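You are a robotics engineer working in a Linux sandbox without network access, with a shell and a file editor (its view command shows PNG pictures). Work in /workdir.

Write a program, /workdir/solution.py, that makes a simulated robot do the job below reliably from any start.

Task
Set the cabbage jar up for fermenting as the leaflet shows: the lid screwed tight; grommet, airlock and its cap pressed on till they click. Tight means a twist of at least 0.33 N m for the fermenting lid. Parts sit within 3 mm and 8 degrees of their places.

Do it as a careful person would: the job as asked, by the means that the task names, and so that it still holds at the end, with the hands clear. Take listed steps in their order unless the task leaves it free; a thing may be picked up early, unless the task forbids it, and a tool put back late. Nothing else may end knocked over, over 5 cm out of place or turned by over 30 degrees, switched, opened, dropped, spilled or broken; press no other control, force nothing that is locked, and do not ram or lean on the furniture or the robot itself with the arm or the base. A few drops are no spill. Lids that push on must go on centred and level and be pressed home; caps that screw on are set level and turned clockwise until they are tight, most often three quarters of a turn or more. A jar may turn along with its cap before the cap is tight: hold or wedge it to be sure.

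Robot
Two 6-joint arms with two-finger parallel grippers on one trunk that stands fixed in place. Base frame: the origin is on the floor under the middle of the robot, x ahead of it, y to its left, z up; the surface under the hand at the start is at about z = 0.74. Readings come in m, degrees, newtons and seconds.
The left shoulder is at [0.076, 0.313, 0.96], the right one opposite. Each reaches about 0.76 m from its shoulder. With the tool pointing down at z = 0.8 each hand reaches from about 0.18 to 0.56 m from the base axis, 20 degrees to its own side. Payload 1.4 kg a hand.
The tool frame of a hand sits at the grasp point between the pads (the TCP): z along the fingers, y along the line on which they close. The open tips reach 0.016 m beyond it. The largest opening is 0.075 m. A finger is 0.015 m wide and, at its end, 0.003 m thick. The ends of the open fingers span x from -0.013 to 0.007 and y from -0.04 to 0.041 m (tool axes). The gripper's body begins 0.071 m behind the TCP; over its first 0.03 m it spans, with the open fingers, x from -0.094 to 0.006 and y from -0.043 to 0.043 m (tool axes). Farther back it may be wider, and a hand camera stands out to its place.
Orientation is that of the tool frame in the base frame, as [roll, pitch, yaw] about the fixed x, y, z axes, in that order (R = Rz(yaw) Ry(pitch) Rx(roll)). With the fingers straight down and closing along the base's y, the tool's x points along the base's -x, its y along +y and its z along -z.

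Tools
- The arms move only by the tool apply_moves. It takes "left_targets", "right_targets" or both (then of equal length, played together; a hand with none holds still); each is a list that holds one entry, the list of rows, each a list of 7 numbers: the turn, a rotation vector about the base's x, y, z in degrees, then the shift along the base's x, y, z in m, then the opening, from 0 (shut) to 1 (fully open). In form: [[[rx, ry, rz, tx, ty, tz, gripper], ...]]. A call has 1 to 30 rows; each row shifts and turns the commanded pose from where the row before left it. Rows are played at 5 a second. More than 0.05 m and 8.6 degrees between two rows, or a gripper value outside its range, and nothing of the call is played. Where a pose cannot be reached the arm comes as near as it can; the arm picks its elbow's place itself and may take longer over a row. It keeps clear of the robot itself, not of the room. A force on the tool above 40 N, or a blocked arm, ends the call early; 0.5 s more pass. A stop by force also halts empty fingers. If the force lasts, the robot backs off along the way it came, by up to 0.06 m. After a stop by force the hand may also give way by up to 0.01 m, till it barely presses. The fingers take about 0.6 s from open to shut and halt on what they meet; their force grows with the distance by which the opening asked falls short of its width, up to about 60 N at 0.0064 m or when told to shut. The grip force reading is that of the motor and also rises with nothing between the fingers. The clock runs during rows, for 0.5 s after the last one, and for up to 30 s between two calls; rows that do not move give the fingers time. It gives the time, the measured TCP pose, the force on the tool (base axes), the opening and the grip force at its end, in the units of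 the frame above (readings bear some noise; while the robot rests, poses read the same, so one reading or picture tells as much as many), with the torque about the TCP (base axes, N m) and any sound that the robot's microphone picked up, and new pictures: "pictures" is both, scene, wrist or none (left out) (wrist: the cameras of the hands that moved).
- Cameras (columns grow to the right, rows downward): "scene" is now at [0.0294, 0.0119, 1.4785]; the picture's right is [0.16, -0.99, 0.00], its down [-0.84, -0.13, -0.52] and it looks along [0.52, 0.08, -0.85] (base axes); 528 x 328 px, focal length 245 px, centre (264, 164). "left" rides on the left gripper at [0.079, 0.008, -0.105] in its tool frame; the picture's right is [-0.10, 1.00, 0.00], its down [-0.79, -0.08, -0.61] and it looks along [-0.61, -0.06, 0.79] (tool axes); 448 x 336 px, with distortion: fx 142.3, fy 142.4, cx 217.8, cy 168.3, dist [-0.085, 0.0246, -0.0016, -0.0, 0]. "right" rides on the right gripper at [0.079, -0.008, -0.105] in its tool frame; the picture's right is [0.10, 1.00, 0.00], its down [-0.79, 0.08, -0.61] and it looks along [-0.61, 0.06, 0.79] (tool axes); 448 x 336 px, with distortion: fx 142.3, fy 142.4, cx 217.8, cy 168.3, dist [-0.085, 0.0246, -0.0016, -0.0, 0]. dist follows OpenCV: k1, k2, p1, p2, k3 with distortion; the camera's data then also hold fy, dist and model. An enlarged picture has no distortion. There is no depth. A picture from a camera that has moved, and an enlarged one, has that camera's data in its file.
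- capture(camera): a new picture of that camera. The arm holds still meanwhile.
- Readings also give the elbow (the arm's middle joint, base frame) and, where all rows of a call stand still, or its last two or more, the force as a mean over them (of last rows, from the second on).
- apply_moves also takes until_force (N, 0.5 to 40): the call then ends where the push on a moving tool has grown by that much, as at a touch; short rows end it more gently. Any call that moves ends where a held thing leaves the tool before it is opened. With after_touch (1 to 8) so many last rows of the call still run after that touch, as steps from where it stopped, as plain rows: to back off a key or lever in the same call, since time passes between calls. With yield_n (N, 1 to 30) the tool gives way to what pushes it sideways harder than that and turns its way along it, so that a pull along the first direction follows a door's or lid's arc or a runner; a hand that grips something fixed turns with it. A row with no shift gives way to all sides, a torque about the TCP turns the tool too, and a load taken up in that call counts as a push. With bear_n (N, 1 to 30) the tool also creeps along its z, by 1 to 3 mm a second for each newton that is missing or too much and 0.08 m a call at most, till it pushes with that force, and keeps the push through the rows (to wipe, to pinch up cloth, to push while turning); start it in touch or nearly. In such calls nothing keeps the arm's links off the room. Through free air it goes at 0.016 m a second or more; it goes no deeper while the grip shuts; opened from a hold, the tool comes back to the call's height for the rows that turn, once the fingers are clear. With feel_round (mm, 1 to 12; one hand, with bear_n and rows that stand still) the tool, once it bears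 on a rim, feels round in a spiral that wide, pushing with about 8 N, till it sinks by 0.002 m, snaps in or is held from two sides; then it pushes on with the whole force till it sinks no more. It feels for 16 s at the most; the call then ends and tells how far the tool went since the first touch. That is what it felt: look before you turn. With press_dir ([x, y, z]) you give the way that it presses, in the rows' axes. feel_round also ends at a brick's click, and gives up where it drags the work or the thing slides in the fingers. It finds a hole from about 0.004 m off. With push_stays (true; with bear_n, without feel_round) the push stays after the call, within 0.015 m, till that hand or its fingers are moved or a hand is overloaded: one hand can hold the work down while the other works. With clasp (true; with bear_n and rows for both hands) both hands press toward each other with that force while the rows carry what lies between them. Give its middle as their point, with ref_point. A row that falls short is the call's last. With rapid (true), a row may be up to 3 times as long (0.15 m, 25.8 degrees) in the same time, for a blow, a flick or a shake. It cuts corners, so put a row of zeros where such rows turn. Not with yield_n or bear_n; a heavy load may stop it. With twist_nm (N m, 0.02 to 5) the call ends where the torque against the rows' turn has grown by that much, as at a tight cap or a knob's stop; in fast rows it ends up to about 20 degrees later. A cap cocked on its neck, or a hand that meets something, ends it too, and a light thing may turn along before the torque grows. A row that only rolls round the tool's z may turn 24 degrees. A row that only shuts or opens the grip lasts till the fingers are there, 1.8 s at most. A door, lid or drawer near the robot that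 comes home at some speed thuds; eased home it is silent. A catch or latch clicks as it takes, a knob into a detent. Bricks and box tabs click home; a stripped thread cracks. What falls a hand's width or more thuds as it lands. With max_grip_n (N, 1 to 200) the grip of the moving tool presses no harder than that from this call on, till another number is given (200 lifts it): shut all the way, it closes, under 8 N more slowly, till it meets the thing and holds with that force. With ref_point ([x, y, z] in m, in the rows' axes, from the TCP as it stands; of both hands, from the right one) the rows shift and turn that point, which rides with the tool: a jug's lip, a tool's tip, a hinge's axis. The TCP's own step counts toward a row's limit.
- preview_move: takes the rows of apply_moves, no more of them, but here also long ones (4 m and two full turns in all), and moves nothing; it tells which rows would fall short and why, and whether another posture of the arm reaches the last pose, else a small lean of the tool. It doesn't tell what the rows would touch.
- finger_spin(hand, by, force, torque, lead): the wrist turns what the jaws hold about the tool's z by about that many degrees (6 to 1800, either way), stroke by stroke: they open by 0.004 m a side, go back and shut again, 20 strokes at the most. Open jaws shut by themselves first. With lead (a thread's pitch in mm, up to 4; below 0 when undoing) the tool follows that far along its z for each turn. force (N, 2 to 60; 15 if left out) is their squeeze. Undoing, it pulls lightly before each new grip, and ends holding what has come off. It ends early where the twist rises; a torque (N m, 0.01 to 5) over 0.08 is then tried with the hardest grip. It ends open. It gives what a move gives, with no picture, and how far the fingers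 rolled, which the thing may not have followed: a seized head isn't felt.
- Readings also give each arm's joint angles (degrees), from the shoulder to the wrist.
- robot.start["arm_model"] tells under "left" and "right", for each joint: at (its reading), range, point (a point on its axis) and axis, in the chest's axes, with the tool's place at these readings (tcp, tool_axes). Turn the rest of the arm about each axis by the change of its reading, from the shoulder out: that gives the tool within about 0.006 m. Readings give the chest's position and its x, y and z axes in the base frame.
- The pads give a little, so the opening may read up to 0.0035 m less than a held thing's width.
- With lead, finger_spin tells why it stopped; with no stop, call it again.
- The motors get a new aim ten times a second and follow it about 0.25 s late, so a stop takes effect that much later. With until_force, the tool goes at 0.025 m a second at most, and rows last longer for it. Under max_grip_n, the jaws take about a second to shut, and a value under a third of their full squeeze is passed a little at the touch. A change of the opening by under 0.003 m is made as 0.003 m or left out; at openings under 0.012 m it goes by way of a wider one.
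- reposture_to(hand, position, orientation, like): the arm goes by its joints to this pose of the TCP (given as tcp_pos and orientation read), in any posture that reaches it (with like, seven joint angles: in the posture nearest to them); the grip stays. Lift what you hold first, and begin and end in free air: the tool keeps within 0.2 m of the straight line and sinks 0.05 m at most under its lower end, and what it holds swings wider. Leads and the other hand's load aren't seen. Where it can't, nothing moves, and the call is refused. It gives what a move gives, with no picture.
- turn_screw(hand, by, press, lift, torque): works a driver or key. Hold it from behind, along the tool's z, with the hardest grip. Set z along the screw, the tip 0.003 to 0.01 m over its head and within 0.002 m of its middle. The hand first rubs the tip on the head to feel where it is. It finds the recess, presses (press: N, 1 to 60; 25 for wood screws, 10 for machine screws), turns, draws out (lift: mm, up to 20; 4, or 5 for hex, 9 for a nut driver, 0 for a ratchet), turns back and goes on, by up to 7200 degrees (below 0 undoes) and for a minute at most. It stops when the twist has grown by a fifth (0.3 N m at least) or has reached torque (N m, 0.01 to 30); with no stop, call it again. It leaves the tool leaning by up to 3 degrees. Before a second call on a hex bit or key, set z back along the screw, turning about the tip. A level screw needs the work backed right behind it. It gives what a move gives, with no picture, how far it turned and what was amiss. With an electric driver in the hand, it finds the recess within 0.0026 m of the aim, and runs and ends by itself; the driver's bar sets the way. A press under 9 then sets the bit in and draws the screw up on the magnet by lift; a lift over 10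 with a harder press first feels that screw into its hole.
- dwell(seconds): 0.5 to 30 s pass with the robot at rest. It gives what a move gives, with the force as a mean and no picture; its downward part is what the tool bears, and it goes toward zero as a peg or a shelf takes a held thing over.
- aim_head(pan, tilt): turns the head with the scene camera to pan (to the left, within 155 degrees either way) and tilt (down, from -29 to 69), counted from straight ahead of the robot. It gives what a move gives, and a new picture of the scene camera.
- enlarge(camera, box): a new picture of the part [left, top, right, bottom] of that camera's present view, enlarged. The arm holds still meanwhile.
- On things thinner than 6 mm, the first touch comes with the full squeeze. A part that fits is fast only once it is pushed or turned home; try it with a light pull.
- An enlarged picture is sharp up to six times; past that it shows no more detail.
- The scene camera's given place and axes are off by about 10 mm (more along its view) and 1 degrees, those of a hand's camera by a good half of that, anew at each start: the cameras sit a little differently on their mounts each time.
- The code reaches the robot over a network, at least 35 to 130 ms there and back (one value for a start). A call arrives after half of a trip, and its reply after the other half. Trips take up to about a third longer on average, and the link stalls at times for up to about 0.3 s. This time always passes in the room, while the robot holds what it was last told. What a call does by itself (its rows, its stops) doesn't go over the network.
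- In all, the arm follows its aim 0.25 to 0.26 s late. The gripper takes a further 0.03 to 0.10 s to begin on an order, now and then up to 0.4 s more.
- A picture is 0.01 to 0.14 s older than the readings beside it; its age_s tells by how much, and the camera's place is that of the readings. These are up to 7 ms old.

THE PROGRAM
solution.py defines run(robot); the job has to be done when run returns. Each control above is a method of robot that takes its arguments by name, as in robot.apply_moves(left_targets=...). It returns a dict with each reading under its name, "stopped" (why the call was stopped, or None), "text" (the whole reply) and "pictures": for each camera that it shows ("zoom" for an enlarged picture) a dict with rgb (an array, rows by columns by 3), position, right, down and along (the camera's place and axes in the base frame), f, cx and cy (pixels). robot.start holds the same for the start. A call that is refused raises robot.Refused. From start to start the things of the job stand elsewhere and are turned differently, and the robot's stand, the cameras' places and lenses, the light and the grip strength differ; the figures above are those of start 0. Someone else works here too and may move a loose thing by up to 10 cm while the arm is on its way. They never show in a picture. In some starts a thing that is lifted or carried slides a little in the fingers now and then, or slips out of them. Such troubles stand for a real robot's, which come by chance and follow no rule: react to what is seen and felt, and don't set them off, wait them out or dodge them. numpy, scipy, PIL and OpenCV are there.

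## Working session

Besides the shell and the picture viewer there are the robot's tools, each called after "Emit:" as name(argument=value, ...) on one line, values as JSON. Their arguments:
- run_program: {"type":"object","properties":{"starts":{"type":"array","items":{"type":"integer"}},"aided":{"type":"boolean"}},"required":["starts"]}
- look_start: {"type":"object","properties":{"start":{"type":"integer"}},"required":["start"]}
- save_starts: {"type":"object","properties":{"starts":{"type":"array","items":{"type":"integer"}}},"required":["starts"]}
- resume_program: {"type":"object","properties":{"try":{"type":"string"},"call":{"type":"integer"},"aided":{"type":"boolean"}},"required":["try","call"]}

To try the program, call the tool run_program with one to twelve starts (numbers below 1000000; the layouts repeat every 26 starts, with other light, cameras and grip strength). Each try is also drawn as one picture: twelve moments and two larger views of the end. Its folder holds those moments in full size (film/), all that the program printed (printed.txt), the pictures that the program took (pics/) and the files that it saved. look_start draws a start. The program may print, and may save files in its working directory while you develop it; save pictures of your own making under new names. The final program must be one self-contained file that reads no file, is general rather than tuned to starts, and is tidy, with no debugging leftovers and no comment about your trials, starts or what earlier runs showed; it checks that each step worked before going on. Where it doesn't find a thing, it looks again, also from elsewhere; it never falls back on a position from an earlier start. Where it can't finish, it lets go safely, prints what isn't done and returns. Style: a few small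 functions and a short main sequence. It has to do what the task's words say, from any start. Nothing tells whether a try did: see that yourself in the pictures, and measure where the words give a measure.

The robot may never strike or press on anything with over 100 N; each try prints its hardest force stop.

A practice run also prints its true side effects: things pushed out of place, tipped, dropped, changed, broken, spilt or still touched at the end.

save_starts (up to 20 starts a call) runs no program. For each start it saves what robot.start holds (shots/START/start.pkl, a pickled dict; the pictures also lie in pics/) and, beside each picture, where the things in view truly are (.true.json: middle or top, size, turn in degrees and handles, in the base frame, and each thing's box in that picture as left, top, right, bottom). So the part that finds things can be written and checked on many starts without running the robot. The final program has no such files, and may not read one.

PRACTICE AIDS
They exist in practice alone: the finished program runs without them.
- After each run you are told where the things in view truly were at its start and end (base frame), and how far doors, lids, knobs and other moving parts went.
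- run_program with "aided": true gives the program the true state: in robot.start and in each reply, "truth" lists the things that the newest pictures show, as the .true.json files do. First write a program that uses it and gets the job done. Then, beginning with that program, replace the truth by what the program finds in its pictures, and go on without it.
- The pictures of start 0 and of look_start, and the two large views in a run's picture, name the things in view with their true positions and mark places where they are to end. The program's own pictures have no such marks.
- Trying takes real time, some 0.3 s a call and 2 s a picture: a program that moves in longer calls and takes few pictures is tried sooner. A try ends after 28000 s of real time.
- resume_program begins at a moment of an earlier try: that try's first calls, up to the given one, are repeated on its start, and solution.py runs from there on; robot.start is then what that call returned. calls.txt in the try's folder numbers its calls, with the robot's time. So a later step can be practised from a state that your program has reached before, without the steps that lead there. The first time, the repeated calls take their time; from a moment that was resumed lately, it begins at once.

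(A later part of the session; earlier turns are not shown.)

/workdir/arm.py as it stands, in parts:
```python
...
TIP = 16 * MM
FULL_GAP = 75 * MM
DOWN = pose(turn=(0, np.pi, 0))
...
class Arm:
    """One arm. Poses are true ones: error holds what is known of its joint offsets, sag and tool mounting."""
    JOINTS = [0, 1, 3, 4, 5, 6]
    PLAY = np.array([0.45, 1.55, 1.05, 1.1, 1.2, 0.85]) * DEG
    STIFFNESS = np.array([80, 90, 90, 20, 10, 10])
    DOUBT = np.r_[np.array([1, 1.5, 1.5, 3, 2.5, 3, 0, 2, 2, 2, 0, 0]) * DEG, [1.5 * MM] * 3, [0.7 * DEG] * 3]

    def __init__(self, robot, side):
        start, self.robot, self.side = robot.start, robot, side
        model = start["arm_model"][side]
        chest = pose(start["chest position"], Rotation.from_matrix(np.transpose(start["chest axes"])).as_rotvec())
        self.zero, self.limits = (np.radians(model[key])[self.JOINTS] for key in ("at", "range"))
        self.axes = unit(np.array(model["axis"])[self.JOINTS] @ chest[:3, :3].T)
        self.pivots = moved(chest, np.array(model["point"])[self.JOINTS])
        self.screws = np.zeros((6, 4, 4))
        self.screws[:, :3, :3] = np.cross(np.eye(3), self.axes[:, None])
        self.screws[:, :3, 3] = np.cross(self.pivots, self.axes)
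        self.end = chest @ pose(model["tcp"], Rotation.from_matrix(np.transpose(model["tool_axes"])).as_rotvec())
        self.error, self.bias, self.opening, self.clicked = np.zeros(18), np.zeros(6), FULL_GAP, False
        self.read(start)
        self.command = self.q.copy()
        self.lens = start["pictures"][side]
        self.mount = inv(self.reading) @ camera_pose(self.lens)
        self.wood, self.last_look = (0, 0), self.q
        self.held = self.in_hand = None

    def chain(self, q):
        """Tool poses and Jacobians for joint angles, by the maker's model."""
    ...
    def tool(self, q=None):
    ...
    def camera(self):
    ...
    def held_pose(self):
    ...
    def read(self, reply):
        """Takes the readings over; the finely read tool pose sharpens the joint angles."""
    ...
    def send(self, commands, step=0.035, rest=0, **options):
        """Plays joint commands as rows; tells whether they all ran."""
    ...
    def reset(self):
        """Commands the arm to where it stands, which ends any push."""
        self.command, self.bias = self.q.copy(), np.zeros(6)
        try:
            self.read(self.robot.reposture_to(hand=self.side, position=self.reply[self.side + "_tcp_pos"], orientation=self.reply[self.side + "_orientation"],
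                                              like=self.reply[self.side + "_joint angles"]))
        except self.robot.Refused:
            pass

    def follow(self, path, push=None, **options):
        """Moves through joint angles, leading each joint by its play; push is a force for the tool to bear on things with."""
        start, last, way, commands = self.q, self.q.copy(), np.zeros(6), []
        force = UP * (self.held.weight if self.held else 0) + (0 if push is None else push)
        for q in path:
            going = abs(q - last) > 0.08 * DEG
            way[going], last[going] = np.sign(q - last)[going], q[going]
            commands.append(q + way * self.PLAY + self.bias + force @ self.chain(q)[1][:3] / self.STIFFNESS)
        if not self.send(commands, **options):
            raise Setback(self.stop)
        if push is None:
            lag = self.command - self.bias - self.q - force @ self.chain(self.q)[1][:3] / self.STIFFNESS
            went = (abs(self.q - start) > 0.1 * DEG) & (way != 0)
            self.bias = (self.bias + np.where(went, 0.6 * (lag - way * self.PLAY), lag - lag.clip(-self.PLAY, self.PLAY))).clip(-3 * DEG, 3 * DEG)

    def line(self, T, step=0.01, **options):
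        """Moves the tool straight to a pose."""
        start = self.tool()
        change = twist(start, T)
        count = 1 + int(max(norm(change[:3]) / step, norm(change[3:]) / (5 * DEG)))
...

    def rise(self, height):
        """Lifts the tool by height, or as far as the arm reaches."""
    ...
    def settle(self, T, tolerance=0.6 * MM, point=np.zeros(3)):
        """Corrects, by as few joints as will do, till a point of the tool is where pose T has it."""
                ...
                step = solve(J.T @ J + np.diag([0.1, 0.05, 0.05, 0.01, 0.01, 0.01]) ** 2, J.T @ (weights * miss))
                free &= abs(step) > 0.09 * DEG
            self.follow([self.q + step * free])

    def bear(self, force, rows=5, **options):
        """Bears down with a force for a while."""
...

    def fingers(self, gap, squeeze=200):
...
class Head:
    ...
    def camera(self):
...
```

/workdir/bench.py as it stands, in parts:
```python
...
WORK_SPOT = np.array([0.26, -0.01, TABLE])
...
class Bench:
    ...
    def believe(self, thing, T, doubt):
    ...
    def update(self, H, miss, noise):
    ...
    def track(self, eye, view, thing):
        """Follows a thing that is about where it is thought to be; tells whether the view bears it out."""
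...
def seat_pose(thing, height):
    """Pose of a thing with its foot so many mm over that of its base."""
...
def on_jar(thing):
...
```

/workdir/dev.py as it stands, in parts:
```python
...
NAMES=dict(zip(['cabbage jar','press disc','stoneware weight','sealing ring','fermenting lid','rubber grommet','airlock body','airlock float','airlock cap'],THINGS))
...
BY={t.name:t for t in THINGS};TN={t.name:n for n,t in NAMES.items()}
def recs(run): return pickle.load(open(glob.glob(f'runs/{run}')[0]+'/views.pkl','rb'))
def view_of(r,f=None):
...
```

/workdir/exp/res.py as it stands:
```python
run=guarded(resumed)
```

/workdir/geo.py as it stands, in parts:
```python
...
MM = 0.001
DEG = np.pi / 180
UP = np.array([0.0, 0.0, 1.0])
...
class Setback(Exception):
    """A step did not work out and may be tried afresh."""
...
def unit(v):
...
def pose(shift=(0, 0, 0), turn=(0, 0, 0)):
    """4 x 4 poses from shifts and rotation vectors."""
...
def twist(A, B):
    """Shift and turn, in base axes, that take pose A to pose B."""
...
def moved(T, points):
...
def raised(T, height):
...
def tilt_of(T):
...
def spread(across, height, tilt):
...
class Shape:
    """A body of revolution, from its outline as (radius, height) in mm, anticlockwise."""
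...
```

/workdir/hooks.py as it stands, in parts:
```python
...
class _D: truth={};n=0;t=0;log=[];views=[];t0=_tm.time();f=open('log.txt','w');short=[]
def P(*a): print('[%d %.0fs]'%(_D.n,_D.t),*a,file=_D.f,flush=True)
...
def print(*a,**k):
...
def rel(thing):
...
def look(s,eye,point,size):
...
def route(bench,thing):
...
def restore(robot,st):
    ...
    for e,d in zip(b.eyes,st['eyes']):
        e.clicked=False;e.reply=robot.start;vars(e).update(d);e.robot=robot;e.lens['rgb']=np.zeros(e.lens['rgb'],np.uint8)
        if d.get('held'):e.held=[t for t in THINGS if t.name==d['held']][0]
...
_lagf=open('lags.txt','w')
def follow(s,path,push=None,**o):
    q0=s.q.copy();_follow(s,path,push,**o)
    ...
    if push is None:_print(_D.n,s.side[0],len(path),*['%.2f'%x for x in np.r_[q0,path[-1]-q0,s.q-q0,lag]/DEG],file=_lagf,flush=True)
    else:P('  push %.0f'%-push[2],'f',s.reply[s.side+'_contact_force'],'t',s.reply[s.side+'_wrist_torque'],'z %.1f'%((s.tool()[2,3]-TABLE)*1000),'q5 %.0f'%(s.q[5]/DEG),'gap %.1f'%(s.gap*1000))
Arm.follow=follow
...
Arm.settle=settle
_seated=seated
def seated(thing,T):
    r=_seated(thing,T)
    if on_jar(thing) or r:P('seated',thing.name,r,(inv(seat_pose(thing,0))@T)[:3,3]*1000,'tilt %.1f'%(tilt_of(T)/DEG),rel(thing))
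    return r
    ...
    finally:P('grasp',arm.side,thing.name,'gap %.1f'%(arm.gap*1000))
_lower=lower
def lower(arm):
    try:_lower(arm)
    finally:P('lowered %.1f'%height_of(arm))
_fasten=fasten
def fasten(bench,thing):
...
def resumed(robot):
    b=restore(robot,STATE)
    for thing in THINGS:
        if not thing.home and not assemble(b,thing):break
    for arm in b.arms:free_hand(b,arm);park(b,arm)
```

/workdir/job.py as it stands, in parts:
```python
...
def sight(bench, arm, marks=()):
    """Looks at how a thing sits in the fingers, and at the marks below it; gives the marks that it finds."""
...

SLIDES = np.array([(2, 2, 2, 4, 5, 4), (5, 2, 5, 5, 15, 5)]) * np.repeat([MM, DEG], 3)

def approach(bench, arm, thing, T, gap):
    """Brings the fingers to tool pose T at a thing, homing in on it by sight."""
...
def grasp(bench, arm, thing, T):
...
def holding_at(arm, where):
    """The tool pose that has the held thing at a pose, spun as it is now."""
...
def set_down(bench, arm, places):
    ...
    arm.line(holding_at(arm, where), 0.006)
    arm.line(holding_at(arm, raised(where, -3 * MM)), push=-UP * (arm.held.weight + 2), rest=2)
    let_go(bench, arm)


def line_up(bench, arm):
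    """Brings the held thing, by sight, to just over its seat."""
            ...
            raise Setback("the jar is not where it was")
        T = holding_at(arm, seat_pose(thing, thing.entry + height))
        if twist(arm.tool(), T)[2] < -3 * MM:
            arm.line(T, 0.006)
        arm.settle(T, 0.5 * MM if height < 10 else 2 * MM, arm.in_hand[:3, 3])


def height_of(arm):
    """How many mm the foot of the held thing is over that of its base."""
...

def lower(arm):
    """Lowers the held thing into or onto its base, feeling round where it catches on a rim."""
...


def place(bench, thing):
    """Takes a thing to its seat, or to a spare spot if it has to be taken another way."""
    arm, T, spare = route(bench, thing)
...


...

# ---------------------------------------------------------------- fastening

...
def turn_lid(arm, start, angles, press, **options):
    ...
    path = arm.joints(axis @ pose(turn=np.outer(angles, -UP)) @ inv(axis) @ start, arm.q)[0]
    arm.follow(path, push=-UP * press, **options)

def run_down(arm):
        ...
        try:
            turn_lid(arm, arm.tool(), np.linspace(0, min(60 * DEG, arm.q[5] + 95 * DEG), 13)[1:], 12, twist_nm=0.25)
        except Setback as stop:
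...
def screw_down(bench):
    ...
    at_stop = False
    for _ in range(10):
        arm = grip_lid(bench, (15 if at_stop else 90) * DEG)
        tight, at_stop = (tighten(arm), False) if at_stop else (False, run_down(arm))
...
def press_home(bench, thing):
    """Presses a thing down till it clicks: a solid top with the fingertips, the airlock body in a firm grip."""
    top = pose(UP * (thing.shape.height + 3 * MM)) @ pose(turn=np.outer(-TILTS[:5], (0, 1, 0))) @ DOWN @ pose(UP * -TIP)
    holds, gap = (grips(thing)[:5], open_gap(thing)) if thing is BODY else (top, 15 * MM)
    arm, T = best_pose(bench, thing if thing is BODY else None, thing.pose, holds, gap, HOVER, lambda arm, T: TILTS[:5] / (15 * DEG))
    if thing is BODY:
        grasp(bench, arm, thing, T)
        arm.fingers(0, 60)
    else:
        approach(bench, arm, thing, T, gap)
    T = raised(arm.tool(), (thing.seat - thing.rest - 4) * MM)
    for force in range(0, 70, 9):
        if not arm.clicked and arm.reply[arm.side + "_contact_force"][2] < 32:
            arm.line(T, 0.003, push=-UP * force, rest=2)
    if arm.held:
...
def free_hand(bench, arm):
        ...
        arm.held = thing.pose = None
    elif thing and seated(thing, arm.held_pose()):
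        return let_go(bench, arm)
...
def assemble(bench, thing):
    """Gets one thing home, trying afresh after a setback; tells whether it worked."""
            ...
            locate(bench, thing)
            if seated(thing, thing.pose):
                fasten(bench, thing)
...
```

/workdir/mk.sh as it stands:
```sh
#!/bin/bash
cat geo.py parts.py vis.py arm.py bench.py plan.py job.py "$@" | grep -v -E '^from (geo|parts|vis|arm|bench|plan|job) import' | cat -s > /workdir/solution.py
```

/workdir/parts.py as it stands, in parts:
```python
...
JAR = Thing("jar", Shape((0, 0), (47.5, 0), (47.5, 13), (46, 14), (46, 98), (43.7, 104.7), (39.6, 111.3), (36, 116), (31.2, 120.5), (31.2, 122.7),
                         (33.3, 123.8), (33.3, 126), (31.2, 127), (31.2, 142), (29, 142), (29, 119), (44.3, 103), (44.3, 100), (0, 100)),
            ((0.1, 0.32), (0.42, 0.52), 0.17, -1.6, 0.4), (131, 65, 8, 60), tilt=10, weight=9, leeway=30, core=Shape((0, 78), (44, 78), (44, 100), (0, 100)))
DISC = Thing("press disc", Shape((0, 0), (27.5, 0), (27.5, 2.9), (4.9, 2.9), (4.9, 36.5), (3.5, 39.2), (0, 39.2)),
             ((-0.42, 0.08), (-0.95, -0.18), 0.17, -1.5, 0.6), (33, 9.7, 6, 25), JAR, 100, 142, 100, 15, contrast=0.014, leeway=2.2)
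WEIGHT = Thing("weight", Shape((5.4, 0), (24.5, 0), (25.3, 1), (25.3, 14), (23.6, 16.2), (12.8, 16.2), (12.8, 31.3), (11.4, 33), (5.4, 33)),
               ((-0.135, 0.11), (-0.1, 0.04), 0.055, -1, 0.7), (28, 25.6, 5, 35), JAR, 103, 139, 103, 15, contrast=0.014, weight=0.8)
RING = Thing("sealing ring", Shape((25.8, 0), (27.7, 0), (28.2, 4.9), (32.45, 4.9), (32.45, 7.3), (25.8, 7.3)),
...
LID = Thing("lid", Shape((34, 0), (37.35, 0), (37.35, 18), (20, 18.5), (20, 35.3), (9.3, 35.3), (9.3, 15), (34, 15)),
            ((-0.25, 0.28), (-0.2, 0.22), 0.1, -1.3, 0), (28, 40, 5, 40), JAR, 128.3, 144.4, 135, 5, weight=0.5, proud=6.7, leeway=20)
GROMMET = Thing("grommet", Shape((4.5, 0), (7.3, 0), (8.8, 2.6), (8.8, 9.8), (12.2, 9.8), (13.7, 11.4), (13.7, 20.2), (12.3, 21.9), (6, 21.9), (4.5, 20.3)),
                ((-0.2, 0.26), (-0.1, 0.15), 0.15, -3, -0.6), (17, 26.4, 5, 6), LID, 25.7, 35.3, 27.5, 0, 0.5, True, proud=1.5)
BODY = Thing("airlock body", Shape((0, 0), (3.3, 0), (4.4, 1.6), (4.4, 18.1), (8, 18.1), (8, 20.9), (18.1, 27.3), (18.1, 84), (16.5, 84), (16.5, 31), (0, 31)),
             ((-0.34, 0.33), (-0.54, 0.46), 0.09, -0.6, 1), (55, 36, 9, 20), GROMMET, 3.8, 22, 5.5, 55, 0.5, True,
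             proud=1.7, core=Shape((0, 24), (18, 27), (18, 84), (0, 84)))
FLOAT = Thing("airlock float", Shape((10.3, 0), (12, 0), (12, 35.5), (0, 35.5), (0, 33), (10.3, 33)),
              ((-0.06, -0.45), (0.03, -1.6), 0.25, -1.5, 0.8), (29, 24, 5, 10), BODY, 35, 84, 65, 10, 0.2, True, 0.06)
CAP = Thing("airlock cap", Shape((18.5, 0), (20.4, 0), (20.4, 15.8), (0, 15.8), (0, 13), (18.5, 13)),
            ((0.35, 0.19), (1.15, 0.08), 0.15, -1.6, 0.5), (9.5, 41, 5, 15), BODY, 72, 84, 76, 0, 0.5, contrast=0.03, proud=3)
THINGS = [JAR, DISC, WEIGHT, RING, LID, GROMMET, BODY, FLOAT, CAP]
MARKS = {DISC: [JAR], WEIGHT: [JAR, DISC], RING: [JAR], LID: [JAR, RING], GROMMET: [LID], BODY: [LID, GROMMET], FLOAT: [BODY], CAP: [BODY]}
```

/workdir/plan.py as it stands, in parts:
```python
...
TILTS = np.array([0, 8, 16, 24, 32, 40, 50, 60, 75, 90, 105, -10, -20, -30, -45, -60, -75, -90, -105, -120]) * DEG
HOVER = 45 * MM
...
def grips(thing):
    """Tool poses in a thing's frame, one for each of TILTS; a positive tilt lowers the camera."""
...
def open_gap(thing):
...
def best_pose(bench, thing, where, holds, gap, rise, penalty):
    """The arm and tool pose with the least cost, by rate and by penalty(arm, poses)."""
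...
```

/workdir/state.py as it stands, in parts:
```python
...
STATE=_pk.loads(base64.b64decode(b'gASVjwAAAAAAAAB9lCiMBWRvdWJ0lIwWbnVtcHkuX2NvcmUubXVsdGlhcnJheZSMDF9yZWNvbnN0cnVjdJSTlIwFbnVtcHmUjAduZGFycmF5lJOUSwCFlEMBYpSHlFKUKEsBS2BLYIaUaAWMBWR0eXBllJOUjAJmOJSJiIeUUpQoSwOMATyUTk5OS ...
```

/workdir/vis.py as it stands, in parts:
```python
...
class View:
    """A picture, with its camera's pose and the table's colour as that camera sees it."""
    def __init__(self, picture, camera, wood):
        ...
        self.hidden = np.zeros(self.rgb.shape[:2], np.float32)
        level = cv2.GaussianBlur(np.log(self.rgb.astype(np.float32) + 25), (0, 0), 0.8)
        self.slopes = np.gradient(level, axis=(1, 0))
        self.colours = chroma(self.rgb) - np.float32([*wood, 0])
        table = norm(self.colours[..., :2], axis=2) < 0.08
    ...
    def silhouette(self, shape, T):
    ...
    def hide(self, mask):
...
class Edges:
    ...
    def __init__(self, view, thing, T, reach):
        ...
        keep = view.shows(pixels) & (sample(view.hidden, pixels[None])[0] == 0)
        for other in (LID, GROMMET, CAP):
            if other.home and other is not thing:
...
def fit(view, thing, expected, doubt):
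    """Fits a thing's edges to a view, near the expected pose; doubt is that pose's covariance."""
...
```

View /workdir/pics/a.png

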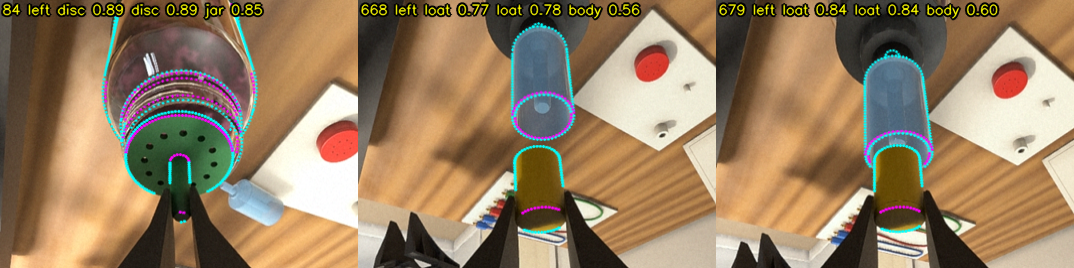

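```bash
cd /workdir && python - <<'E'
def sub(f,*pairs):
    s=open(f).read()
    for a,b in pairs:
        assert a in s,(f,a)
        s=s.replace(a,b)
    open(f,'w').write(s)
s=open('arm.py').read()
a=s.index("    def follow(");b=s.index("    def line(")
s=s[:a]+'''    def give(self, q, force):
        """How far the joints yield when the tool exerts a force."""
        return force @ self.chain(q)[1][:3] / self.STIFFNESS

    def follow(self, path, push=0, **options):
        """Moves through joint angles, leading each joint by its play; push is a force to bear down with."""
        start, last, way, commands = self.q, self.q.copy(), np.zeros(6), []
        force, (low, high) = UP * ((self.held.weight if self.held else 0) - push), self.play
        idle = (low + high) / 2 if push or self.pushing else np.clip(self.command - self.q - self.give(self.q, force), low, high)
        for q in path:
            going = abs(q - last) > (0.06 + 0.03 * push) * DEG
            way[going], last[going] = np.sign(q - last)[going], q[going]
            commands.append(q + np.choose(way.astype(int) + 1, [low, idle, high]) + self.give(q, force))
        self.pushing = push > 0
        if not self.send(commands, **options):
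            raise Setback(self.stop)
        if not push:
            self.learn_play(way * (abs(self.q - start) > 0.25 * DEG), self.command - self.q - self.give(self.q, force))

    def learn_play(self, way, lag):
        """Learns how far each joint lags behind its command, going down and going up."""
        for side, sign in enumerate((-1, 1)):
            miss = lag - self.play[side]
            miss *= (way == sign) | (miss * sign > 0)
            self.play[side] += 0.8 * miss
            self.play[1 - side] += 0.3 * miss
        middle, half = self.play.mean(0).clip(-3 * DEG, 3 * DEG), np.clip((self.play[1] - self.play[0]) / 2, 0.3 * self.PLAY, 2 * self.PLAY)
        self.play = np.array([middle - half, middle + half])

'''+s[b:]
open('arm.py','w').write(s)
sub('arm.py',("self.error, self.bias, self.opening, self.clicked = np.zeros(18), np.zeros(6), FULL_GAP, False",
 "self.error, self.play, self.opening = np.zeros(18), np.outer((-1, 1), self.PLAY), FULL_GAP\n        self.clicked = self.pushing = False"),
 ("self.command, self.bias = self.q.copy(), np.zeros(6)","self.command = self.q.copy()"),
 ("[0.45, 1.55, 1.05, 1.1, 1.2, 0.85]","[0.35, 1.35, 1.1, 1.2, 1.15, 0.85]"),
 ("free &= abs(step) > 0.09 * DEG\n            self.follow","free &= abs(step) > 0.07 * DEG\n            if not free.any():\n                break\n            self.follow"))
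sub('vis.py',("(LID, GROMMET, CAP)","(LID, GROMMET, BODY, CAP)"))
sub('parts.py',("(29, 24, 5, 10), BODY, 35, 84, 65, 10, 0.2, True, 0.06)","(31, 24, 4, 10), BODY, 43, 84, 60, 10, 0.2, True, 0.06, leeway=2.2)"),
 ("contrast=0.014, weight=0.8)","contrast=0.014, weight=0.8, leeway=2.2)"),
 ("WEIGHT: [JAR, DISC]","WEIGHT: [JAR]"),("FLOAT: [BODY], CAP: [BODY]","FLOAT: [LID, BODY], CAP: [LID, BODY]"))
s=open('job.py').read()
a=s.index("def lower(");b=s.index("# ---------------------------------------------------------------- fastening")
s=s[:a]+'''def hold_over_seat(arm, height, tolerance=0.5 * MM):
    T = holding_at(arm, seat_pose(arm.held, height))
    if abs(twist(arm.tool(), T)[2]) > 3 * MM:
        arm.line(T, 0.006)
    arm.settle(T, tolerance, arm.in_hand[:3, 3])


def insert(bench, arm):
    """Starts the held thing into or onto its base, feeling round where it catches on a rim."""
    thing = arm.held
    started = max(thing.release, thing.entry - 10)
    arm.line(holding_at(arm, seat_pose(thing, started)), 0.003, rest=1)
    if height_of(arm) > (thing.entry + started) / 2 + 1:
        arm.bear(4, feel_round=5)
    if thing in LOOSE_FITS:
        hold_over_seat(arm, thing.release + 6, 2 * MM)
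        view = bench.look(arm, arm.held_pose()[:3, 3], 0.16)
        view.hide(view.silhouette(thing.shape, arm.held_pose()))
        for mark in MARKS[thing]:
            bench.track(arm, view, mark)


def put_on_seat(bench, arm):
    thing = arm.held
    if thing in LOOSE_FITS:
        hold_over_seat(arm, thing.release + (0 if thing is FLOAT else 3))
    if thing is not FLOAT:
        arm.line(holding_at(arm, seat_pose(thing, thing.release - 1)), 0.003, push=0.5, rest=1)
    if height_of(arm) > thing.release + 7:
        raise Setback(f"the {thing.name} does not go in")
    let_go(bench, arm)
    bench.believe(thing, seat_pose(thing, thing.rest), spread(3 * MM, 1 * MM, 2 * DEG))


def place(bench, thing):
    """Takes a thing to its seat, or to a spare spot if it has to be taken another way."""
    arm, T, spare = route(bench, thing)
    grasp(bench, arm, thing, T)
    if thing in LOOSE_FITS and off_seat(thing, thing.pose) < 12:
        return put_on_seat(bench, arm)
    arm.rise(HOVER + 15 * MM * on_jar(thing))
    if thing is JAR:
        return set_down(bench, arm, [pose(WORK_SPOT)])
    sight(bench, arm)
    if spare is not None:
        return set_down(bench, arm, [spare])
    line_up(bench, arm)
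    insert(bench, arm)
    put_on_seat(bench, arm)


def hover_over_top(bench, thing, gap):
    """Brings the fingertips of one hand to just over a thing's top."""
    holds = pose(UP * (thing.shape.height + 3 * MM)) @ pose(turn=np.outer(-TILTS[:5], (0, 1, 0))) @ DOWN @ pose(UP * -TIP)
    arm, T = best_pose(bench, None, thing.pose, holds, gap, HOVER, lambda arm, T: TILTS[:5] / (15 * DEG))
    approach(bench, arm, thing, T, gap)
    return arm


def centre_float(bench):
    """Slides the float, which is out of the fingers' grasp in the airlock, to the middle with their tips."""
    arm = hover_over_top(bench, FLOAT, 0)
    T, seat = raised(arm.tool(), -5 * MM), seat_pose(FLOAT, FLOAT.seat)
    arm.line(T, 0.002, push=1, rest=1)
    arm.line(pose((seat - FLOAT.pose)[:3, 3] * (1, 1, 0)) @ raised(arm.tool(), -1 * MM), 0.001, push=1, rest=1)
    arm.rise(HOVER)
    bench.believe(FLOAT, seat, spread(3 * MM, 1 * MM, 2 * DEG))


def off_seat(thing, T):
    """How many mm a thing at pose T is from its seat's axis; infinite unless it sits level and at the right height."""
    x, y, z = (inv(seat_pose(thing, 0)) @ T)[:3, 3] / MM
    return np.hypot(x, y) if thing.seat - 8 < z < thing.rest + 4 and tilt_of(T) * thing.shape.radius < 1.7 * MM else np.inf


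'''+s[b:]
a=s.index("    top = pose(UP * (thing.shape.height");b=s.index("    T = raised(arm.tool(), (thing.seat")
s=s[:a]+'''    if thing is BODY:
        arm, T = best_pose(bench, BODY, BODY.pose, grips(BODY)[:5], open_gap(BODY), HOVER, lambda arm, T: TILTS[:5] / (15 * DEG))
        grasp(bench, arm, BODY, T)
        arm.fingers(0, 60)
    else:
        arm = hover_over_top(bench, thing, 15 * MM)
'''+s[b:]
open('job.py','w').write(s)
sub('job.py',("push=-UP * (arm.held.weight + 2)","push=arm.held.weight + 2"),("push=-UP * press","push=press"),("push=-UP * force","push=force"),
 ("range(0, 70, 9)","range(2, 70, 9)"),("twist_nm=0.25","twist_nm=0.3"),("    for _ in range(10):\n        arm = grip_lid","    for _ in range(14):\n        arm = grip_lid"),
 ('''        T = holding_at(arm, seat_pose(thing, thing.entry + height))
        if twist(arm.tool(), T)[2] < -3 * MM:
            arm.line(T, 0.006)
        arm.settle(T, 0.5 * MM if height < 10 else 2 * MM, arm.in_hand[:3, 3])
''','''        hold_over_seat(arm, thing.entry + height, 0.5 * MM if height < 10 else 2 * MM)
'''),
 ("SLIDES = ","LOOSE_FITS = DISC, WEIGHT, FLOAT\nSLIDES = "),
 ("elif thing and seated(thing, arm.held_pose()):","elif thing and off_seat(thing, arm.held_pose()) < 20:"),
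 ("            if seated(thing, thing.pose):","            if off_seat(thing, thing.pose) < thing.leeway:"),
 ("            place(bench, thing)\n","            if thing is FLOAT and off_seat(thing, thing.pose) < 12:\n                centre_float(bench)\n            else:\n                place(bench, thing)\n"))
sub('hooks.py',("def follow(s,path,push=None,**o):","def follow(s,path,push=0,**o):"),("if push is None:","if not push:"),("%-push[2]","%push"),
 ('''_seated=seated
def seated(thing,T):
    r=_seated(thing,T)
    if on_jar(thing) or r:P('seated',thing.name,r,''','''_off=off_seat
def off_seat(thing,T):
    r=_off(thing,T)
    if on_jar(thing) and _D.n!=getattr(_D,'ln',0):_D.ln=_D.n;P('seated',thing.name,'%.1f'%r,'''),
 ('''_lower=lower
def lower(arm):
    try:_lower(arm)
    finally:P('lowered %.1f'%height_of(arm))
''','''_let=let_go
def let_go(bench,arm):
    th=arm.held
    if th is not JAR and arm.held_pose()[2,3]>0.82:
        if DEEP and th in LOOSE_FITS:arm.robot.capture(camera=arm.side)
        P('let go',th.name,(inv(th.base.pose)@arm.held_pose())[:3,3]*1000,rel(th) if DEEP else '')
    _let(bench,arm)
DEEP=True
'''),
 ("e.clicked=False;","e.clicked=e.pushing=False;e.play=np.outer((-1,1),Arm.PLAY);"))
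E
./st.sh 026_start0 float && ./mk.sh hooks.py state.py exp/res.py && python -c "import solution"; rm -f log.txt lags.txt
cat > lg.sh <<'E'
#!/bin/bash
# lg.sh RUN FROM TO [exclude regex]
awk -F'[][ ]' -v a=$2 -v b=$3 '$2>=a && $2<=b' runs/$1/log.txt | grep -v -E "SAVED${4:+|$4}" | sed -E 's/ [0-9]+s\]/]/; s/  +/ /g; s/airlock |press |sealing //g' | cut -c1-${W:-150}
E
chmod +x lg.sh
```

```text
call 644
```

Emit:
resume_program(try="026_start0", call=644, aided=true)

```text
start 0: the program ran to its end; ended at 1122 s after 216 calls; force stops 0; side effects: none; picture: runs/027_start0/film.png
truly, at the start (base frame, m): cabbage jar middle [0.425, 0.108, 0.811], turned 18.0 degrees; press disc middle [0.42, 0.219, 0.768], turned 166.0 degrees; stoneware weight middle [0.543, 0.213, 0.764], turned -166.0 degrees; sealing ring middle [0.447, 0.31, 0.76], turned -90.0 degrees; airlock float middle [0.504, 0.02, 0.758], turned 168.0 degrees; fermenting lid middle [0.552, 0.31, 0.766], turned -90.0 degrees; rubber grommet middle [0.56, -0.066, 0.759], turned -40.0 degrees; airlock body middle [0.401, -0.137, 0.765], turned -102.0 degrees; airlock cap middle [0.445, -0.037, 0.756], turned 62.0 degrees; red hose plug middle [0.438, -0.441, 0.756], turned 5.0 degrees; green hose plug middle [0.438, -0.401, 0.756], turned -15.0 degrees; red hose plug middle [0.438, -0.479, 0.756], turned -19.0 degrees; green hose plug middle [0.438, -0.363, 0.756], turned 10.0 degrees; black hose plug middle [0.438, 0.583, 0.756], turned -37.0 degrees; black hose plug middle [0.438, 0.621, 0.756], turned 36.0 degrees; long hose board middle [0.552, -0.46, 0.744], turned -90.0 degrees
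truly, at the end (base frame, m): cabbage jar middle [0.246, -0.011, 0.811], turned -37.0 degrees; airlock float middle [0.243, -0.01, 0.959], turned 148.0 degrees; fermenting lid middle [0.246, -0.011, 0.886], turned -179.0 degrees; rubber grommet middle [0.246, -0.011, 0.905], turned -33.0 degrees; airlock body middle [0.246, -0.011, 0.94], turned -135.0 degrees; airlock cap middle [0.445, -0.037, 0.756], turned 62.0 degrees; green hose plug middle [0.438, -0.401, 0.756], turned -15.0 degrees; red hose plug middle [0.438, -0.441, 0.756], turned 5.0 degrees; green hose plug middle [0.438, -0.363, 0.756], turned 10.0 degrees; red hose plug middle [0.438, -0.479, 0.756], turned -19.0 degrees; black hose plug middle [0.438, 0.583, 0.756], turned -37.0 degrees; black hose plug middle [0.438, 0.621, 0.756], turned 36.0 degrees; jar weight board middle [0.502, 0.27, 0.748], turned -90.0 degrees; long hose board middle [0.552, -0.46, 0.744], turned -90.0 degrees; green hose middle [0.576, -0.381, 0.752]; red hose middle [0.576, -0.461, 0.752]
[860] real 1168 s, 47 views
```

```bash
cd /workdir && ./lg.sh 027_start0 0 9999 'see .*(lid|body)' | head -60
```

```text
[657] see left float q 0.85 step 1.1 err [11.3 -2.8 -0.4] tilt 1.1/0
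[657] route float left tilt 24 q [30.7 53.9 72.5 31.1 87.2 -0.2] spare None 0.3s
[659] see left float q 0.83 step 0.2 err [11.4 -2.9 -0.4] tilt 0.6/0
[661] see left float q 0.85 step 0.1 err [11.5 -2.9 -0.5] tilt 0.4/0
[665] grasp left float gap 23.8
[667] sight float q 0.77 0.77 moved [-1.2 0.0 0.8] 1.6 deg tilt 0.5
[669] sight float q 0.82 0.82 0.72 0.55 moved [ 0.2 -0.4 -0.3] 1.2 deg tilt 2.1 off [ -4.7 1.2 120.7] TRUE rel [-6.0 4.0] foot 279 tilt 3
[674] sight float q 0.85 0.86 0.76 0.58 moved [-0.5 -0.1 0.9] 0.5 deg tilt 0.8 off [ 1.9 -1.1 96.8] TRUE rel [0.0 2.0] foot 256 tilt 2
[680] sight float q 0.88 0.88 0.80 0.60 moved [ 0.2 0.1 -0.2] 1.2 deg tilt 1.4 off [ 0.0 -0.0 88.9] TRUE rel [-2.0 2.0] foot 249 tilt 2
[693] let go float [-0.1 -0.5 60.0] TRUE rel [-3.0 1.0] foot 220 tilt 1
[700] see left float q 0.81 step 2.0 err [13.2 -2.3 -1.4] tilt 3.8/0
[700] seated float 3.2 [-3.2 0.1 42.0] tilt 3.7 TRUE rel [-4.0 1.0] foot 201 tilt 0
[703] see right float q 0.48 step 3.6 err [ 9.2 -1.5 -0.6] tilt 5.0/0
[705] see right float q 0.78 step 0.3 err [ 9.5 -1.6 -0.6] tilt 5.0/0
[709] push 1 f [0.5, 1.8, 6.0] t [-0.07, 0.01, 0.03] z 250.9 q5 -2 gap 0.0
[710] push 1 f [-2.0, -2.1, -0.3] t [0.0, -0.03, -0.06] z 251.2 q5 -2 gap 0.0
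[715] see right float q 0.84 step 2.3 err [10.6 -2.2 -0.5] tilt 0.7/0
[715] seated float 3.3 [-3.3 0.5 43.0] tilt 0.7 TRUE rel [-4.0 1.0] foot 201 tilt 0
[717] see right float q 0.89 step 0.3 err [10.1 -1.7 -0.6] tilt 0.6/0
[719] see right float q 0.86 step 0.1 err [10.2 -1.8 -0.6] tilt 0.8/0
[724] push 1 f [1.4, 1.2, 7.8] t [-0.08, 0.01, -0.06] z 251.4 q5 -0 gap 0.0
[725] push 1 f [-2.8, -2.7, 1.9] t [-0.03, -0.01, -0.03] z 251.6 q5 -0 gap 0.0
[730] see right float q 0.86 step 2.8 err [10.7 -2.0 -0.6] tilt 0.6/0
[730] seated float 3.4 [-3.3 0.5 42.9] tilt 0.6 TRUE rel [-4.0 1.0] foot 201 tilt 0
[732] see right float q 0.88 step 0.2 err [10.3 -1.8 -0.6] tilt 0.5/0
[734] see right float q 0.82 step 0.4 err [10.1 -1.5 -0.8] tilt 0.7/0
[736] push 1 f [0.9, 0.6, 8.3] t [-0.06, 0.0, -0.02] z 252.5 q5 -0 gap 0.0
[737] push 1 f [-2.2, -1.9, 0.9] t [-0.05, 0.0, -0.04] z 253.3 q5 -1 gap 0.0
[742] see right float q 0.83 step 1.0 err [12.5 -2.4 -0.8] tilt 2.2/0
[742] seated float 2.5 [-2.4 0.9 42.6] tilt 2.2 TRUE rel [-3.0 2.0] foot 201 tilt 0
[744] see right float q 0.87 step 0.6 err [10.6 -2.1 -0.5] tilt 1.7/0
[746] see right float q 0.80 step 0.5 err [10.4 -1.9 -0.6] tilt 1.8/0
[753] settle unconverged [-0.3 -0.2 -0.2] [-0.3 -0.2 0.0]
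[754] push 1 f [1.3, 1.9, 3.7] t [-0.05, 0.02, -0.01] z 253.0 q5 -0 gap 0.0
[755] push 1 f [-1.7, -0.6, 3.0] t [-0.05, 0.01, -0.01] z 252.6 q5 -0 gap 0.0
[760] see right float q 0.81 step 0.7 err [13.2 -1.4 -0.8] tilt 2.5/0
[760] seated float 2.5 [-2.4 0.8 42.5] tilt 2.5 TRUE rel [-3.0 1.0] foot 201 tilt 0
[762] see right float q 0.84 step 0.8 err [10.7 -1.3 -0.6] tilt 2.1/0
[764] see right float q 0.84 step 0.4 err [10.5 -1.0 -0.7] tilt 2.2/0
[768] push 1 f [0.5, 1.3, 8.1] t [-0.06, -0.01, -0.01] z 253.1 q5 0 gap 0.0
[769] push 1 f [-2.8, -0.8, 5.3] t [-0.08, -0.03, -0.04] z 252.9 q5 -0 gap 0.0
[774] see right float q 0.86 step 2.5 err [11.2 -1.7 -0.4] tilt 0.4/0
[774] seated float 2.8 [-2.6 1.1 42.9] tilt 0.3 TRUE rel [-3.0 1.0] foot 201 tilt 0
[776] see right float q 0.86 step 0.3 err [11.0 -1.5 -0.6] tilt 1.1/0
[778] see right float q 0.84 step 0.1 err [11.0 -1.6 -0.7] tilt 1.4/0
[782] push 1 f [0.2, 1.6, 6.3] t [-0.1, 0.03, -0.03] z 253.0 q5 -0 gap 0.0
[783] push 1 f [-2.3, -1.7, 5.2] t [-0.07, 0.0, -0.07] z 252.7 q5 -0 gap 0.0
[788] see right float q 0.83 step 1.4 err [12.9 -1.5 -0.7] tilt 2.4/0
[788] seated float 2.7 [-2.5 0.8 42.6] tilt 2.4 TRUE rel [-3.0 1.0] foot 201 tilt 0
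[790] see right float q 0.87 step 1.3 err [10.5 -1.4 -0.7] tilt 2.1/0
[792] see right float q 0.82 step 0.2 err [10.6 -1.4 -0.7] tilt 2.7/0
[796] push 1 f [2.0, 1.4, 3.9] t [-0.05, 0.0, 0.0] z 253.7 q5 0 gap 0.0
[797] push 1 f [-1.6, -1.8, 0.2] t [-0.05, 0.03, -0.01] z 253.4 q5 0 gap 0.0
[802] see right float q 0.85 step 2.0 err [11.9 -2.4 -0.4] tilt 0.1/0
[802] seated float 2.6 [-2.4 1.0 42.9] tilt 0.1 TRUE rel [-3.0 1.0] foot 201 tilt 0
[804] see right float q 0.85 step 0.8 err [11.1 -1.5 -0.5] tilt 0.2/0
[806] see right float q 0.82 step 0.4 err [10.9 -1.2 -0.6] tilt 0.5/0
[813] settle unconverged [-1.6 -0.9 -0.4] [-0.5 0.2 -0.0]
[814] push 1 f [0.3, 1.4, 5.8] t [-0.07, 0.01, 0.01] z 253.4 q5 1 gap 0.0
[815] push 1 f [-0.3, 1.6, 5.4] t [-0.05, -0.01, -0.05] z 253.5 q5 0 gap 0.0
```

```bash
cd /workdir && cat dims.py | head -42 && python - <<'E'
from dev import *
T={}
for r in recs('026_start0'):T.update(r['truth'])
for n,t in NAMES.items():print(n,T[n].get('size'),2000*t.shape.radius,1000*t.shape.height)
E
```

```text
from dev import *
def shrink(r,f,scale,T,sh):
    v=view_of(r,f);k=min(1,scale*1000/v.scale(moved(T,sh.middle[None])[0]))
    if k==1:return v
    rgb=cv2.resize(v.rgb,None,fx=k,fy=k,interpolation=cv2.INTER_AREA);w=View(dict(rgb=rgb,f=r['f']*k,cx=r['cx']*k,cy=r['cy']*k),v.camera,r['wood'])
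    w.hidden=cv2.resize(v.hidden,rgb.shape[1::-1],interpolation=cv2.INTER_NEAREST);return w
def fit_dims(thing,outline,obs,fixed=(),ties=(),iters=12,prior=0.0015,anchor=None):
    v0=np.array(outline,float)*MM;v=v0.copy();n=len(v0);poses=[o[1] for o in obs]
    for it in range(iters):
        sh=Shape(*(v/MM));sig=([3,2.5,2,2,1.5,1.5]+[1]*99)[it]
        H=np.eye(2*n)/prior**2;b=(v0-v).ravel()/prior**2;keep=[];cnt=np.zeros(n);Q=[]
        for k in fixed: H[k,k]+=1e14;b[k]+=1e14*(v0-v).ravel()[k]
        for i,j in ties:
            e=np.zeros(2*n);e[i]=1;e[j]=-1;H+=1e13*np.outer(e,e);b-=1e13*e*(e@(v-v0).ravel())
        for (view,T0),T in zip(obs,poses):
            thing.shape=sh;e=Edges(view,thing,T,10);rows=sh.rows[e.keep]
            share=e.strength*np.exp(-0.5*(e.offset/sig)**2);share*=(e.weight/(share.sum(1)+0.1)/sig**2)[:,None]
            W=share.sum(1);res=(share*e.offset).sum(1)/(W+1e-12);J=e.motion;G=J[:,:3];a=T[:3,2]
            rad=unit(e.points-T[:3,3]-np.outer((e.points-T[:3,3])@a,a))
            D=np.zeros((len(W),n,2));g=np.c_[(G*rad).sum(1),G@a];i=rows[:,7].astype(int);t=rows[:,8:9];ar=np.arange(len(W))
            D[ar,i]+=g*(1-t);D[ar,(i+1)%n]+=g*t;D=D.reshape(len(W),-1);sup=e.support(np.zeros((1,6)),1.3)[0];np.add.at(cnt,i,sup);Q.append(np.average(sup,weights=e.weight**3))
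            Pp=np.diag([1/.02**2]*3+[25]*3) if anchor is None else anchor;A=inv(J.T@(J*W[:,None])+Pp);B=J.T@(D*W[:,None]);r=J.T@(W*res)-(0 if anchor is None else Pp@twist(T0,T))
            H+=D.T@(D*W[:,None])-B.T@A@B;b+=D.T@(W*res)-B.T@A@r;keep.append((A,B,r))
        x=solve(H,b)*1.4;v=v+x.reshape(-1,2);v[v0[:,0]==0,0]=0
        for k,(A,B,r) in enumerate(keep):poses[k]=nudged(poses[k],A@(r*1.4-B@x))
    print(thing.name,[tuple(float(round(1000*y,1)) for y in p) for p in v]);print('   n',cnt.astype(int),'q',np.sort(Q)[[0,len(Q)//4,len(Q)//2,-1]])
    return Shape(*(v/MM)),poses
def observations(thing,runs,minq=0.5,scale=4):
    obs=[]
    for run in runs:
        for r in recs(run):
            if r['side']=='scene':continue
            for f in r['fits']:
                t=r['truth'].get(TN[thing.name])
                if f['name']==thing.name and f['pose'] is not None and f['q']>minq:
                    T=f['pose']
                    if tilt_of(T)>150*DEG:T=T@pose(UP*thing.shape.height,(np.pi,0,0))
                    if t and abs(tilt_of(T)/DEG-t['tilt'])>4.5:continue
                    obs.append((shrink(r,f,scale,T,thing.shape),T))
    return obs
RUNS=[f'011_start{s}' for s in (1,4,5,7,8,10)]
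cabbage jar [0.095, 0.095, 0.142] 95.0 142.00000000000003
press disc [0.055, 0.055, 0.04] 55.0 39.2
stoneware weight [0.052, 0.049, 0.033] 50.6 33.0
sealing ring [0.065, 0.064, 0.008] 64.90000000000002 7.3
fermenting lid [0.075, 0.075, 0.036] 74.7 35.3
rubber grommet [0.028, 0.027, 0.022] 27.400000000000002 21.9
airlock body [0.036, 0.036, 0.084] 36.2 84.0
airlock float [0.024, 0.024, 0.036] 24.0 35.50000000000001
airlock cap [0.041, 0.041, 0.016] 40.8 15.8
```

```bash
cd /workdir && cat > t16.py <<'E'
from dev import *
import vis,sys
base=View.__init__
def mk(sig):
    def init(s,p,c,w):
        base(s,p,c,w)
        if sig:
            rgb=s.rgb.astype(np.float32)+25;s.slopes=[g/cv2.GaussianBlur(rgb,(0,0),sig) for g in np.gradient(cv2.GaussianBlur(rgb,(0,0),0.8),axis=(1,0))]
    return init
R=[r for run in sys.argv[1:] for r in recs(run) if r['side']!='scene']
for sig in (0,6):
    View.__init__=mk(sig);out={}
    for r in R:
        for t,(p,h) in zip(THINGS,r['things']):t.pose,t.home=p,h
        best={}
        for f in r['fits']:
            if f['kind']=='fit' and f['q']>0.5:best[f['name']]=f
        if len(best)<2:continue
        P={}
        for n,f in best.items():
            th=BY[n];v=view_of(r,f);ray=np.r_[unit(f['pose'][:3,3]-v.camera[:3,3]),0,0,0]
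            g=fit(v,th,f['pose'],spread(1*MM,1*MM,1*DEG)+np.outer(ray,ray)*(6*MM)**2);P[n]=(moved(g.pose,th.shape.middle[None])[0],g.quality,v.camera[:3,3])
        names=list(P);a=names[0]
        for b in names[1:]:
            if TN[a] not in r['truth']:continue
            e=(P[a][0]-P[b][0]-np.array(r['truth'][TN[a]]['centre'])+r['truth'][TN[b]]['centre'])*1000
            h=unit((P[a][0]-P[a][2])*[1,1,0]);out.setdefault((a,b,'held' if r['held'] else 'free'),[]).append([e@h,np.cross(h,e)[2],e[2],P[a][1],P[b][1]])
    for k,v in out.items():print(sig,*k,len(v),np.mean(v,0),np.std(v,0)[:3])
E
python t16.py 026_start0 027_start0
```

```text
0 press disc jar held 15 [ 1.06  0.77 -0.74  0.89  0.81] [0.87 0.65 0.7 ]
0 press disc jar free 5 [-1.6   0.09  1.53  0.76  0.83] [0.99 0.99 0.67]
0 weight jar held 3 [-1.35  0.79  0.59  0.6   0.82] [0.82 0.19 0.73]
0 weight press disc held 2 [-1.19 -0.2   1.65  0.6   0.58] [0.69 0.05 1.01]
0 weight jar free 1 [-1.7   0.68  2.33  0.71  0.8 ] [0. 0. 0.]
0 sealing ring jar held 3 [0.16 0.53 2.32 0.91 0.82] [0.96 0.24 0.88]
0 sealing ring jar free 1 [-1.1  -0.13  0.    0.92  0.85] [0. 0. 0.]
0 lid jar held 3 [1.39 0.36 2.35 0.77 0.83] [0.58 0.55 1.29]
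0 lid sealing ring held 1 [-1.04 -0.39  1.39  0.75  0.83] [0. 0. 0.]
0 lid jar free 1 [ 0.44  1.02 -1.96  0.79  0.95] [0. 0. 0.]
0 grommet lid held 3 [-0.73 -0.44 -0.3   0.88  0.68] [0.93 0.23 0.79]
0 grommet lid free 1 [-2.5  -1.1   4.43  0.96  0.84] [0. 0. 0.]
0 airlock body lid held 3 [ 1.67 -2.56 -0.81  0.71  0.73] [0.45 1.15 0.93]
0 airlock body grommet held 3 [ 2.12 -1.38 -0.42  0.71  0.8 ] [0.47 0.13 1.39]
0 airlock body lid free 1 [ 0.12  0.13 -2.11  0.86  0.67] [0. 0. 0.]
0 airlock float airlock body held 6 [ 2.94  0.07 -1.04  0.83  0.58] [0.3 0.4 0.8]
0 airlock float lid held 3 [ 4.15  0.05 -1.88  0.85  0.77] [0.56 0.62 0.5 ]
0 lid airlock body held 1 [-0.13  0.08  1.2   0.73  0.57] [0. 0. 0.]
0 airlock float lid free 11 [ 0.61 -0.02 -1.65  0.85  0.59] [0.85 0.18 0.67]
0 airlock float airlock body free 11 [-0.04 -0.79  0.13  0.85  0.78] [0.91 0.84 0.59]
6 press disc jar held 15 [ 1.11  0.78 -0.63  0.88  0.82] [0.96 0.68 0.69]
6 press disc jar free 5 [-1.51  0.11  1.33  0.76  0.83] [1.01 1.01 0.71]
6 weight jar held 3 [-1.21  0.77  0.46  0.61  0.83] [0.86 0.18 0.78]
6 weight press disc held 2 [-1.68 -0.46  1.58  0.61  0.56] [0.35 0.17 0.05]
6 weight jar free 1 [-1.5   0.71  1.92  0.72  0.82] [0. 0. 0.]
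6 sealing ring jar held 3 [-0.06  0.56  2.59  0.9   0.83] [0.98 0.26 0.87]
6 sealing ring jar free 1 [-1.12 -0.18  0.05  0.92  0.86] [0. 0. 0.]
6 lid jar held 3 [1.4  0.38 2.52 0.77 0.84] [0.51 0.49 1.26]
6 lid sealing ring held 1 [-1.06 -0.44  1.56  0.75  0.83] [0. 0. 0.]
6 lid jar free 1 [ 0.36  1.04 -1.75  0.79  0.95] [0. 0. 0.]
6 grommet lid held 3 [-0.73 -0.44 -0.3   0.88  0.68] [0.92 0.23 0.78]
6 grommet lid free 1 [-2.49 -1.1   4.38  0.95  0.83] [0. 0. 0.]
6 airlock body lid held 3 [ 1.56 -2.55 -0.86  0.72  0.74] [0.52 1.14 0.96]
6 airlock body grommet held 3 [ 2.06 -1.37 -0.46  0.72  0.79] [0.46 0.11 1.39]
6 airlock body lid free 1 [ 0.24  0.14 -2.28  0.86  0.67] [0. 0. 0.]
6 airlock float airlock body held 6 [ 2.04  0.   -0.37  0.84  0.58] [0.44 0.4  0.65]
6 airlock float lid held 3 [ 3.61  0.03 -1.6   0.86  0.76] [0.58 0.6  0.41]
6 lid airlock body held 1 [-0.41  0.07  1.49  0.74  0.58] [0. 0. 0.]
6 airlock float lid free 11 [-0.04 -0.04 -0.87  0.85  0.59] [0.83 0.17 0.63]
6 airlock float airlock body free 11 [-0.8  -0.82  1.06  0.85  0.79] [0.81 0.82 0.61]
```

```bash
cd /workdir && cat > sub.py <<'E'
def sub(f,*pairs):
    s=open(f).read()
    for a,b in pairs:
        assert a in s,(f,a)
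        s=s.replace(a,b)
    open(f,'w').write(s)
E
python - <<'E'
from sub import sub
sub('vis.py',('''        level = cv2.GaussianBlur(np.log(self.rgb.astype(np.float32) + 25), (0, 0), 0.8)
        self.slopes = np.gradient(level, axis=(1, 0))
''','''        fine, coarse = (cv2.GaussianBlur(self.rgb.astype(np.float32) + 25, (0, 0), blur) for blur in (0.8, 6))
        self.slopes = [slope / coarse for slope in np.gradient(fine, axis=(1, 0))]
'''))
sub('parts.py',("Shape((10.3, 0), (12, 0), (12, 35.5), (0, 35.5), (0, 33), (10.3, 33))","Shape((10.4, 0), (12.15, 0), (12.15, 36), (0, 36), (0, 33.5), (10.4, 33.5))"))
sub('arm.py',('''    def bear(self''','''    def drag(self, shift):
        """Shifts the tool, which bears on something, by a few mm, pulling harder till it has followed."""
        start, step = self.tool()[:3, 3], solve(self.chain(self.q)[1], np.r_[unit(shift) * 1.3 * MM, 0, 0, 0])
        for _ in range(14):
            if (self.tool()[:3, 3] - start) @ unit(shift) > norm(shift) - 0.3 * MM or not self.send([self.command + step]):
                break

    def bear(self'''))
sub('job.py',("    arm.line(pose((seat - FLOAT.pose)[:3, 3] * (1, 1, 0)) @ raised(arm.tool(), -1 * MM), 0.001, push=1, rest=1)\n","    arm.drag((seat - FLOAT.pose)[:3, 3] * (1, 1, 0))\n    arm.reset()\n"))
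sub('hooks.py',('''    b=restore(robot,STATE)
''','''    b=restore(robot,STATE)
    if CALL:
        _D.n=CALL
        for a in b.arms:a.read(robot.start);a.opening=a.gap;a.reset()
'''),("DEEP=True\n","""DEEP=True;CALL=0
_drag=Arm.drag
def drag(s,shift):
    n=_D.n;T=s.tool();_drag(s,shift);P('drag',shift*1000,'got',twist(T,s.tool())[:3]*1000,_D.n-n,s.reply[s.side+'_contact_force'])
Arm.drag=drag
"""),("not assemble(b,thing):break","not assemble(b,thing):print('FAILED',thing.name);break"))
E
echo 'CALL=696' > exp/c.py; ./mk.sh hooks.py state.py exp/c.py exp/res.py && python -c "import solution"; rm -f log.txt lags.txt; sed -n '693,698p' runs/027_start0/calls.txt
```

```text
693 917.4 s capture
694 918.2 s reposture_to
695 920.2 s apply_moves
696 922.0 s apply_moves
697 924.0 s apply_moves
698 926.0 s apply_moves
```

Emit:
resume_program(try="027_start0", call=696, aided=true)

```text
start 0: the program ran to its end; ended at 1176 s after 232 calls; force stops 0; side effects: none; picture: runs/028_start0/film.png
truly, at the start (base frame, m): cabbage jar middle [0.425, 0.108, 0.811], turned 18.0 degrees; press disc middle [0.42, 0.219, 0.768], turned 166.0 degrees; stoneware weight middle [0.543, 0.213, 0.764], turned -166.0 degrees; sealing ring middle [0.447, 0.31, 0.76], turned -90.0 degrees; airlock float middle [0.504, 0.02, 0.758], turned 168.0 degrees; fermenting lid middle [0.552, 0.31, 0.766], turned -90.0 degrees; rubber grommet middle [0.56, -0.066, 0.759], turned -40.0 degrees; airlock body middle [0.401, -0.137, 0.765], turned -102.0 degrees; airlock cap middle [0.445, -0.037, 0.756], turned 62.0 degrees; red hose plug middle [0.438, -0.441, 0.756], turned 5.0 degrees; green hose plug middle [0.438, -0.401, 0.756], turned -15.0 degrees; red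 hose plug middle [0.438, -0.479, 0.756], turned -19.0 degrees; green hose plug middle [0.438, -0.363, 0.756], turned 10.0 degrees; black hose plug middle [0.438, 0.583, 0.756], turned -37.0 degrees; black hose plug middle [0.438, 0.621, 0.756], turned 36.0 degrees; long hose board middle [0.552, -0.46, 0.744], turned -90.0 degrees
truly, at the end (base frame, m): cabbage jar middle [0.246, -0.011, 0.811], turned -37.0 degrees; airlock float middle [0.245, -0.012, 0.959], turned 151.0 degrees; fermenting lid middle [0.246, -0.011, 0.886], turned -178.0 degrees; rubber grommet middle [0.246, -0.011, 0.905], turned -33.0 degrees; airlock body middle [0.246, -0.011, 0.94], turned -135.0 degrees; airlock cap middle [0.246, -0.011, 0.978], turned 108.0 degrees; green hose plug middle [0.438, -0.401, 0.756], turned -15.0 degrees; red hose plug middle [0.438, -0.441, 0.756], turned 5.0 degrees; green hose plug middle [0.438, -0.363, 0.756], turned 10.0 degrees; red hose plug middle [0.438, -0.479, 0.756], turned -19.0 degrees; black hose plug middle [0.438, 0.583, 0.756], turned -37.0 degrees; black hose plug middle [0.438, 0.621, 0.756], turned 36.0 degrees; jar weight board middle [0.502, 0.27, 0.748], turned -90.0 degrees; long hose board middle [0.552, -0.46, 0.744], turned -90.0 degrees; green hose middle [0.576, -0.381, 0.752]; red hose middle [0.576, -0.461, 0.752]
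[928] real 418 s, 41 views
```

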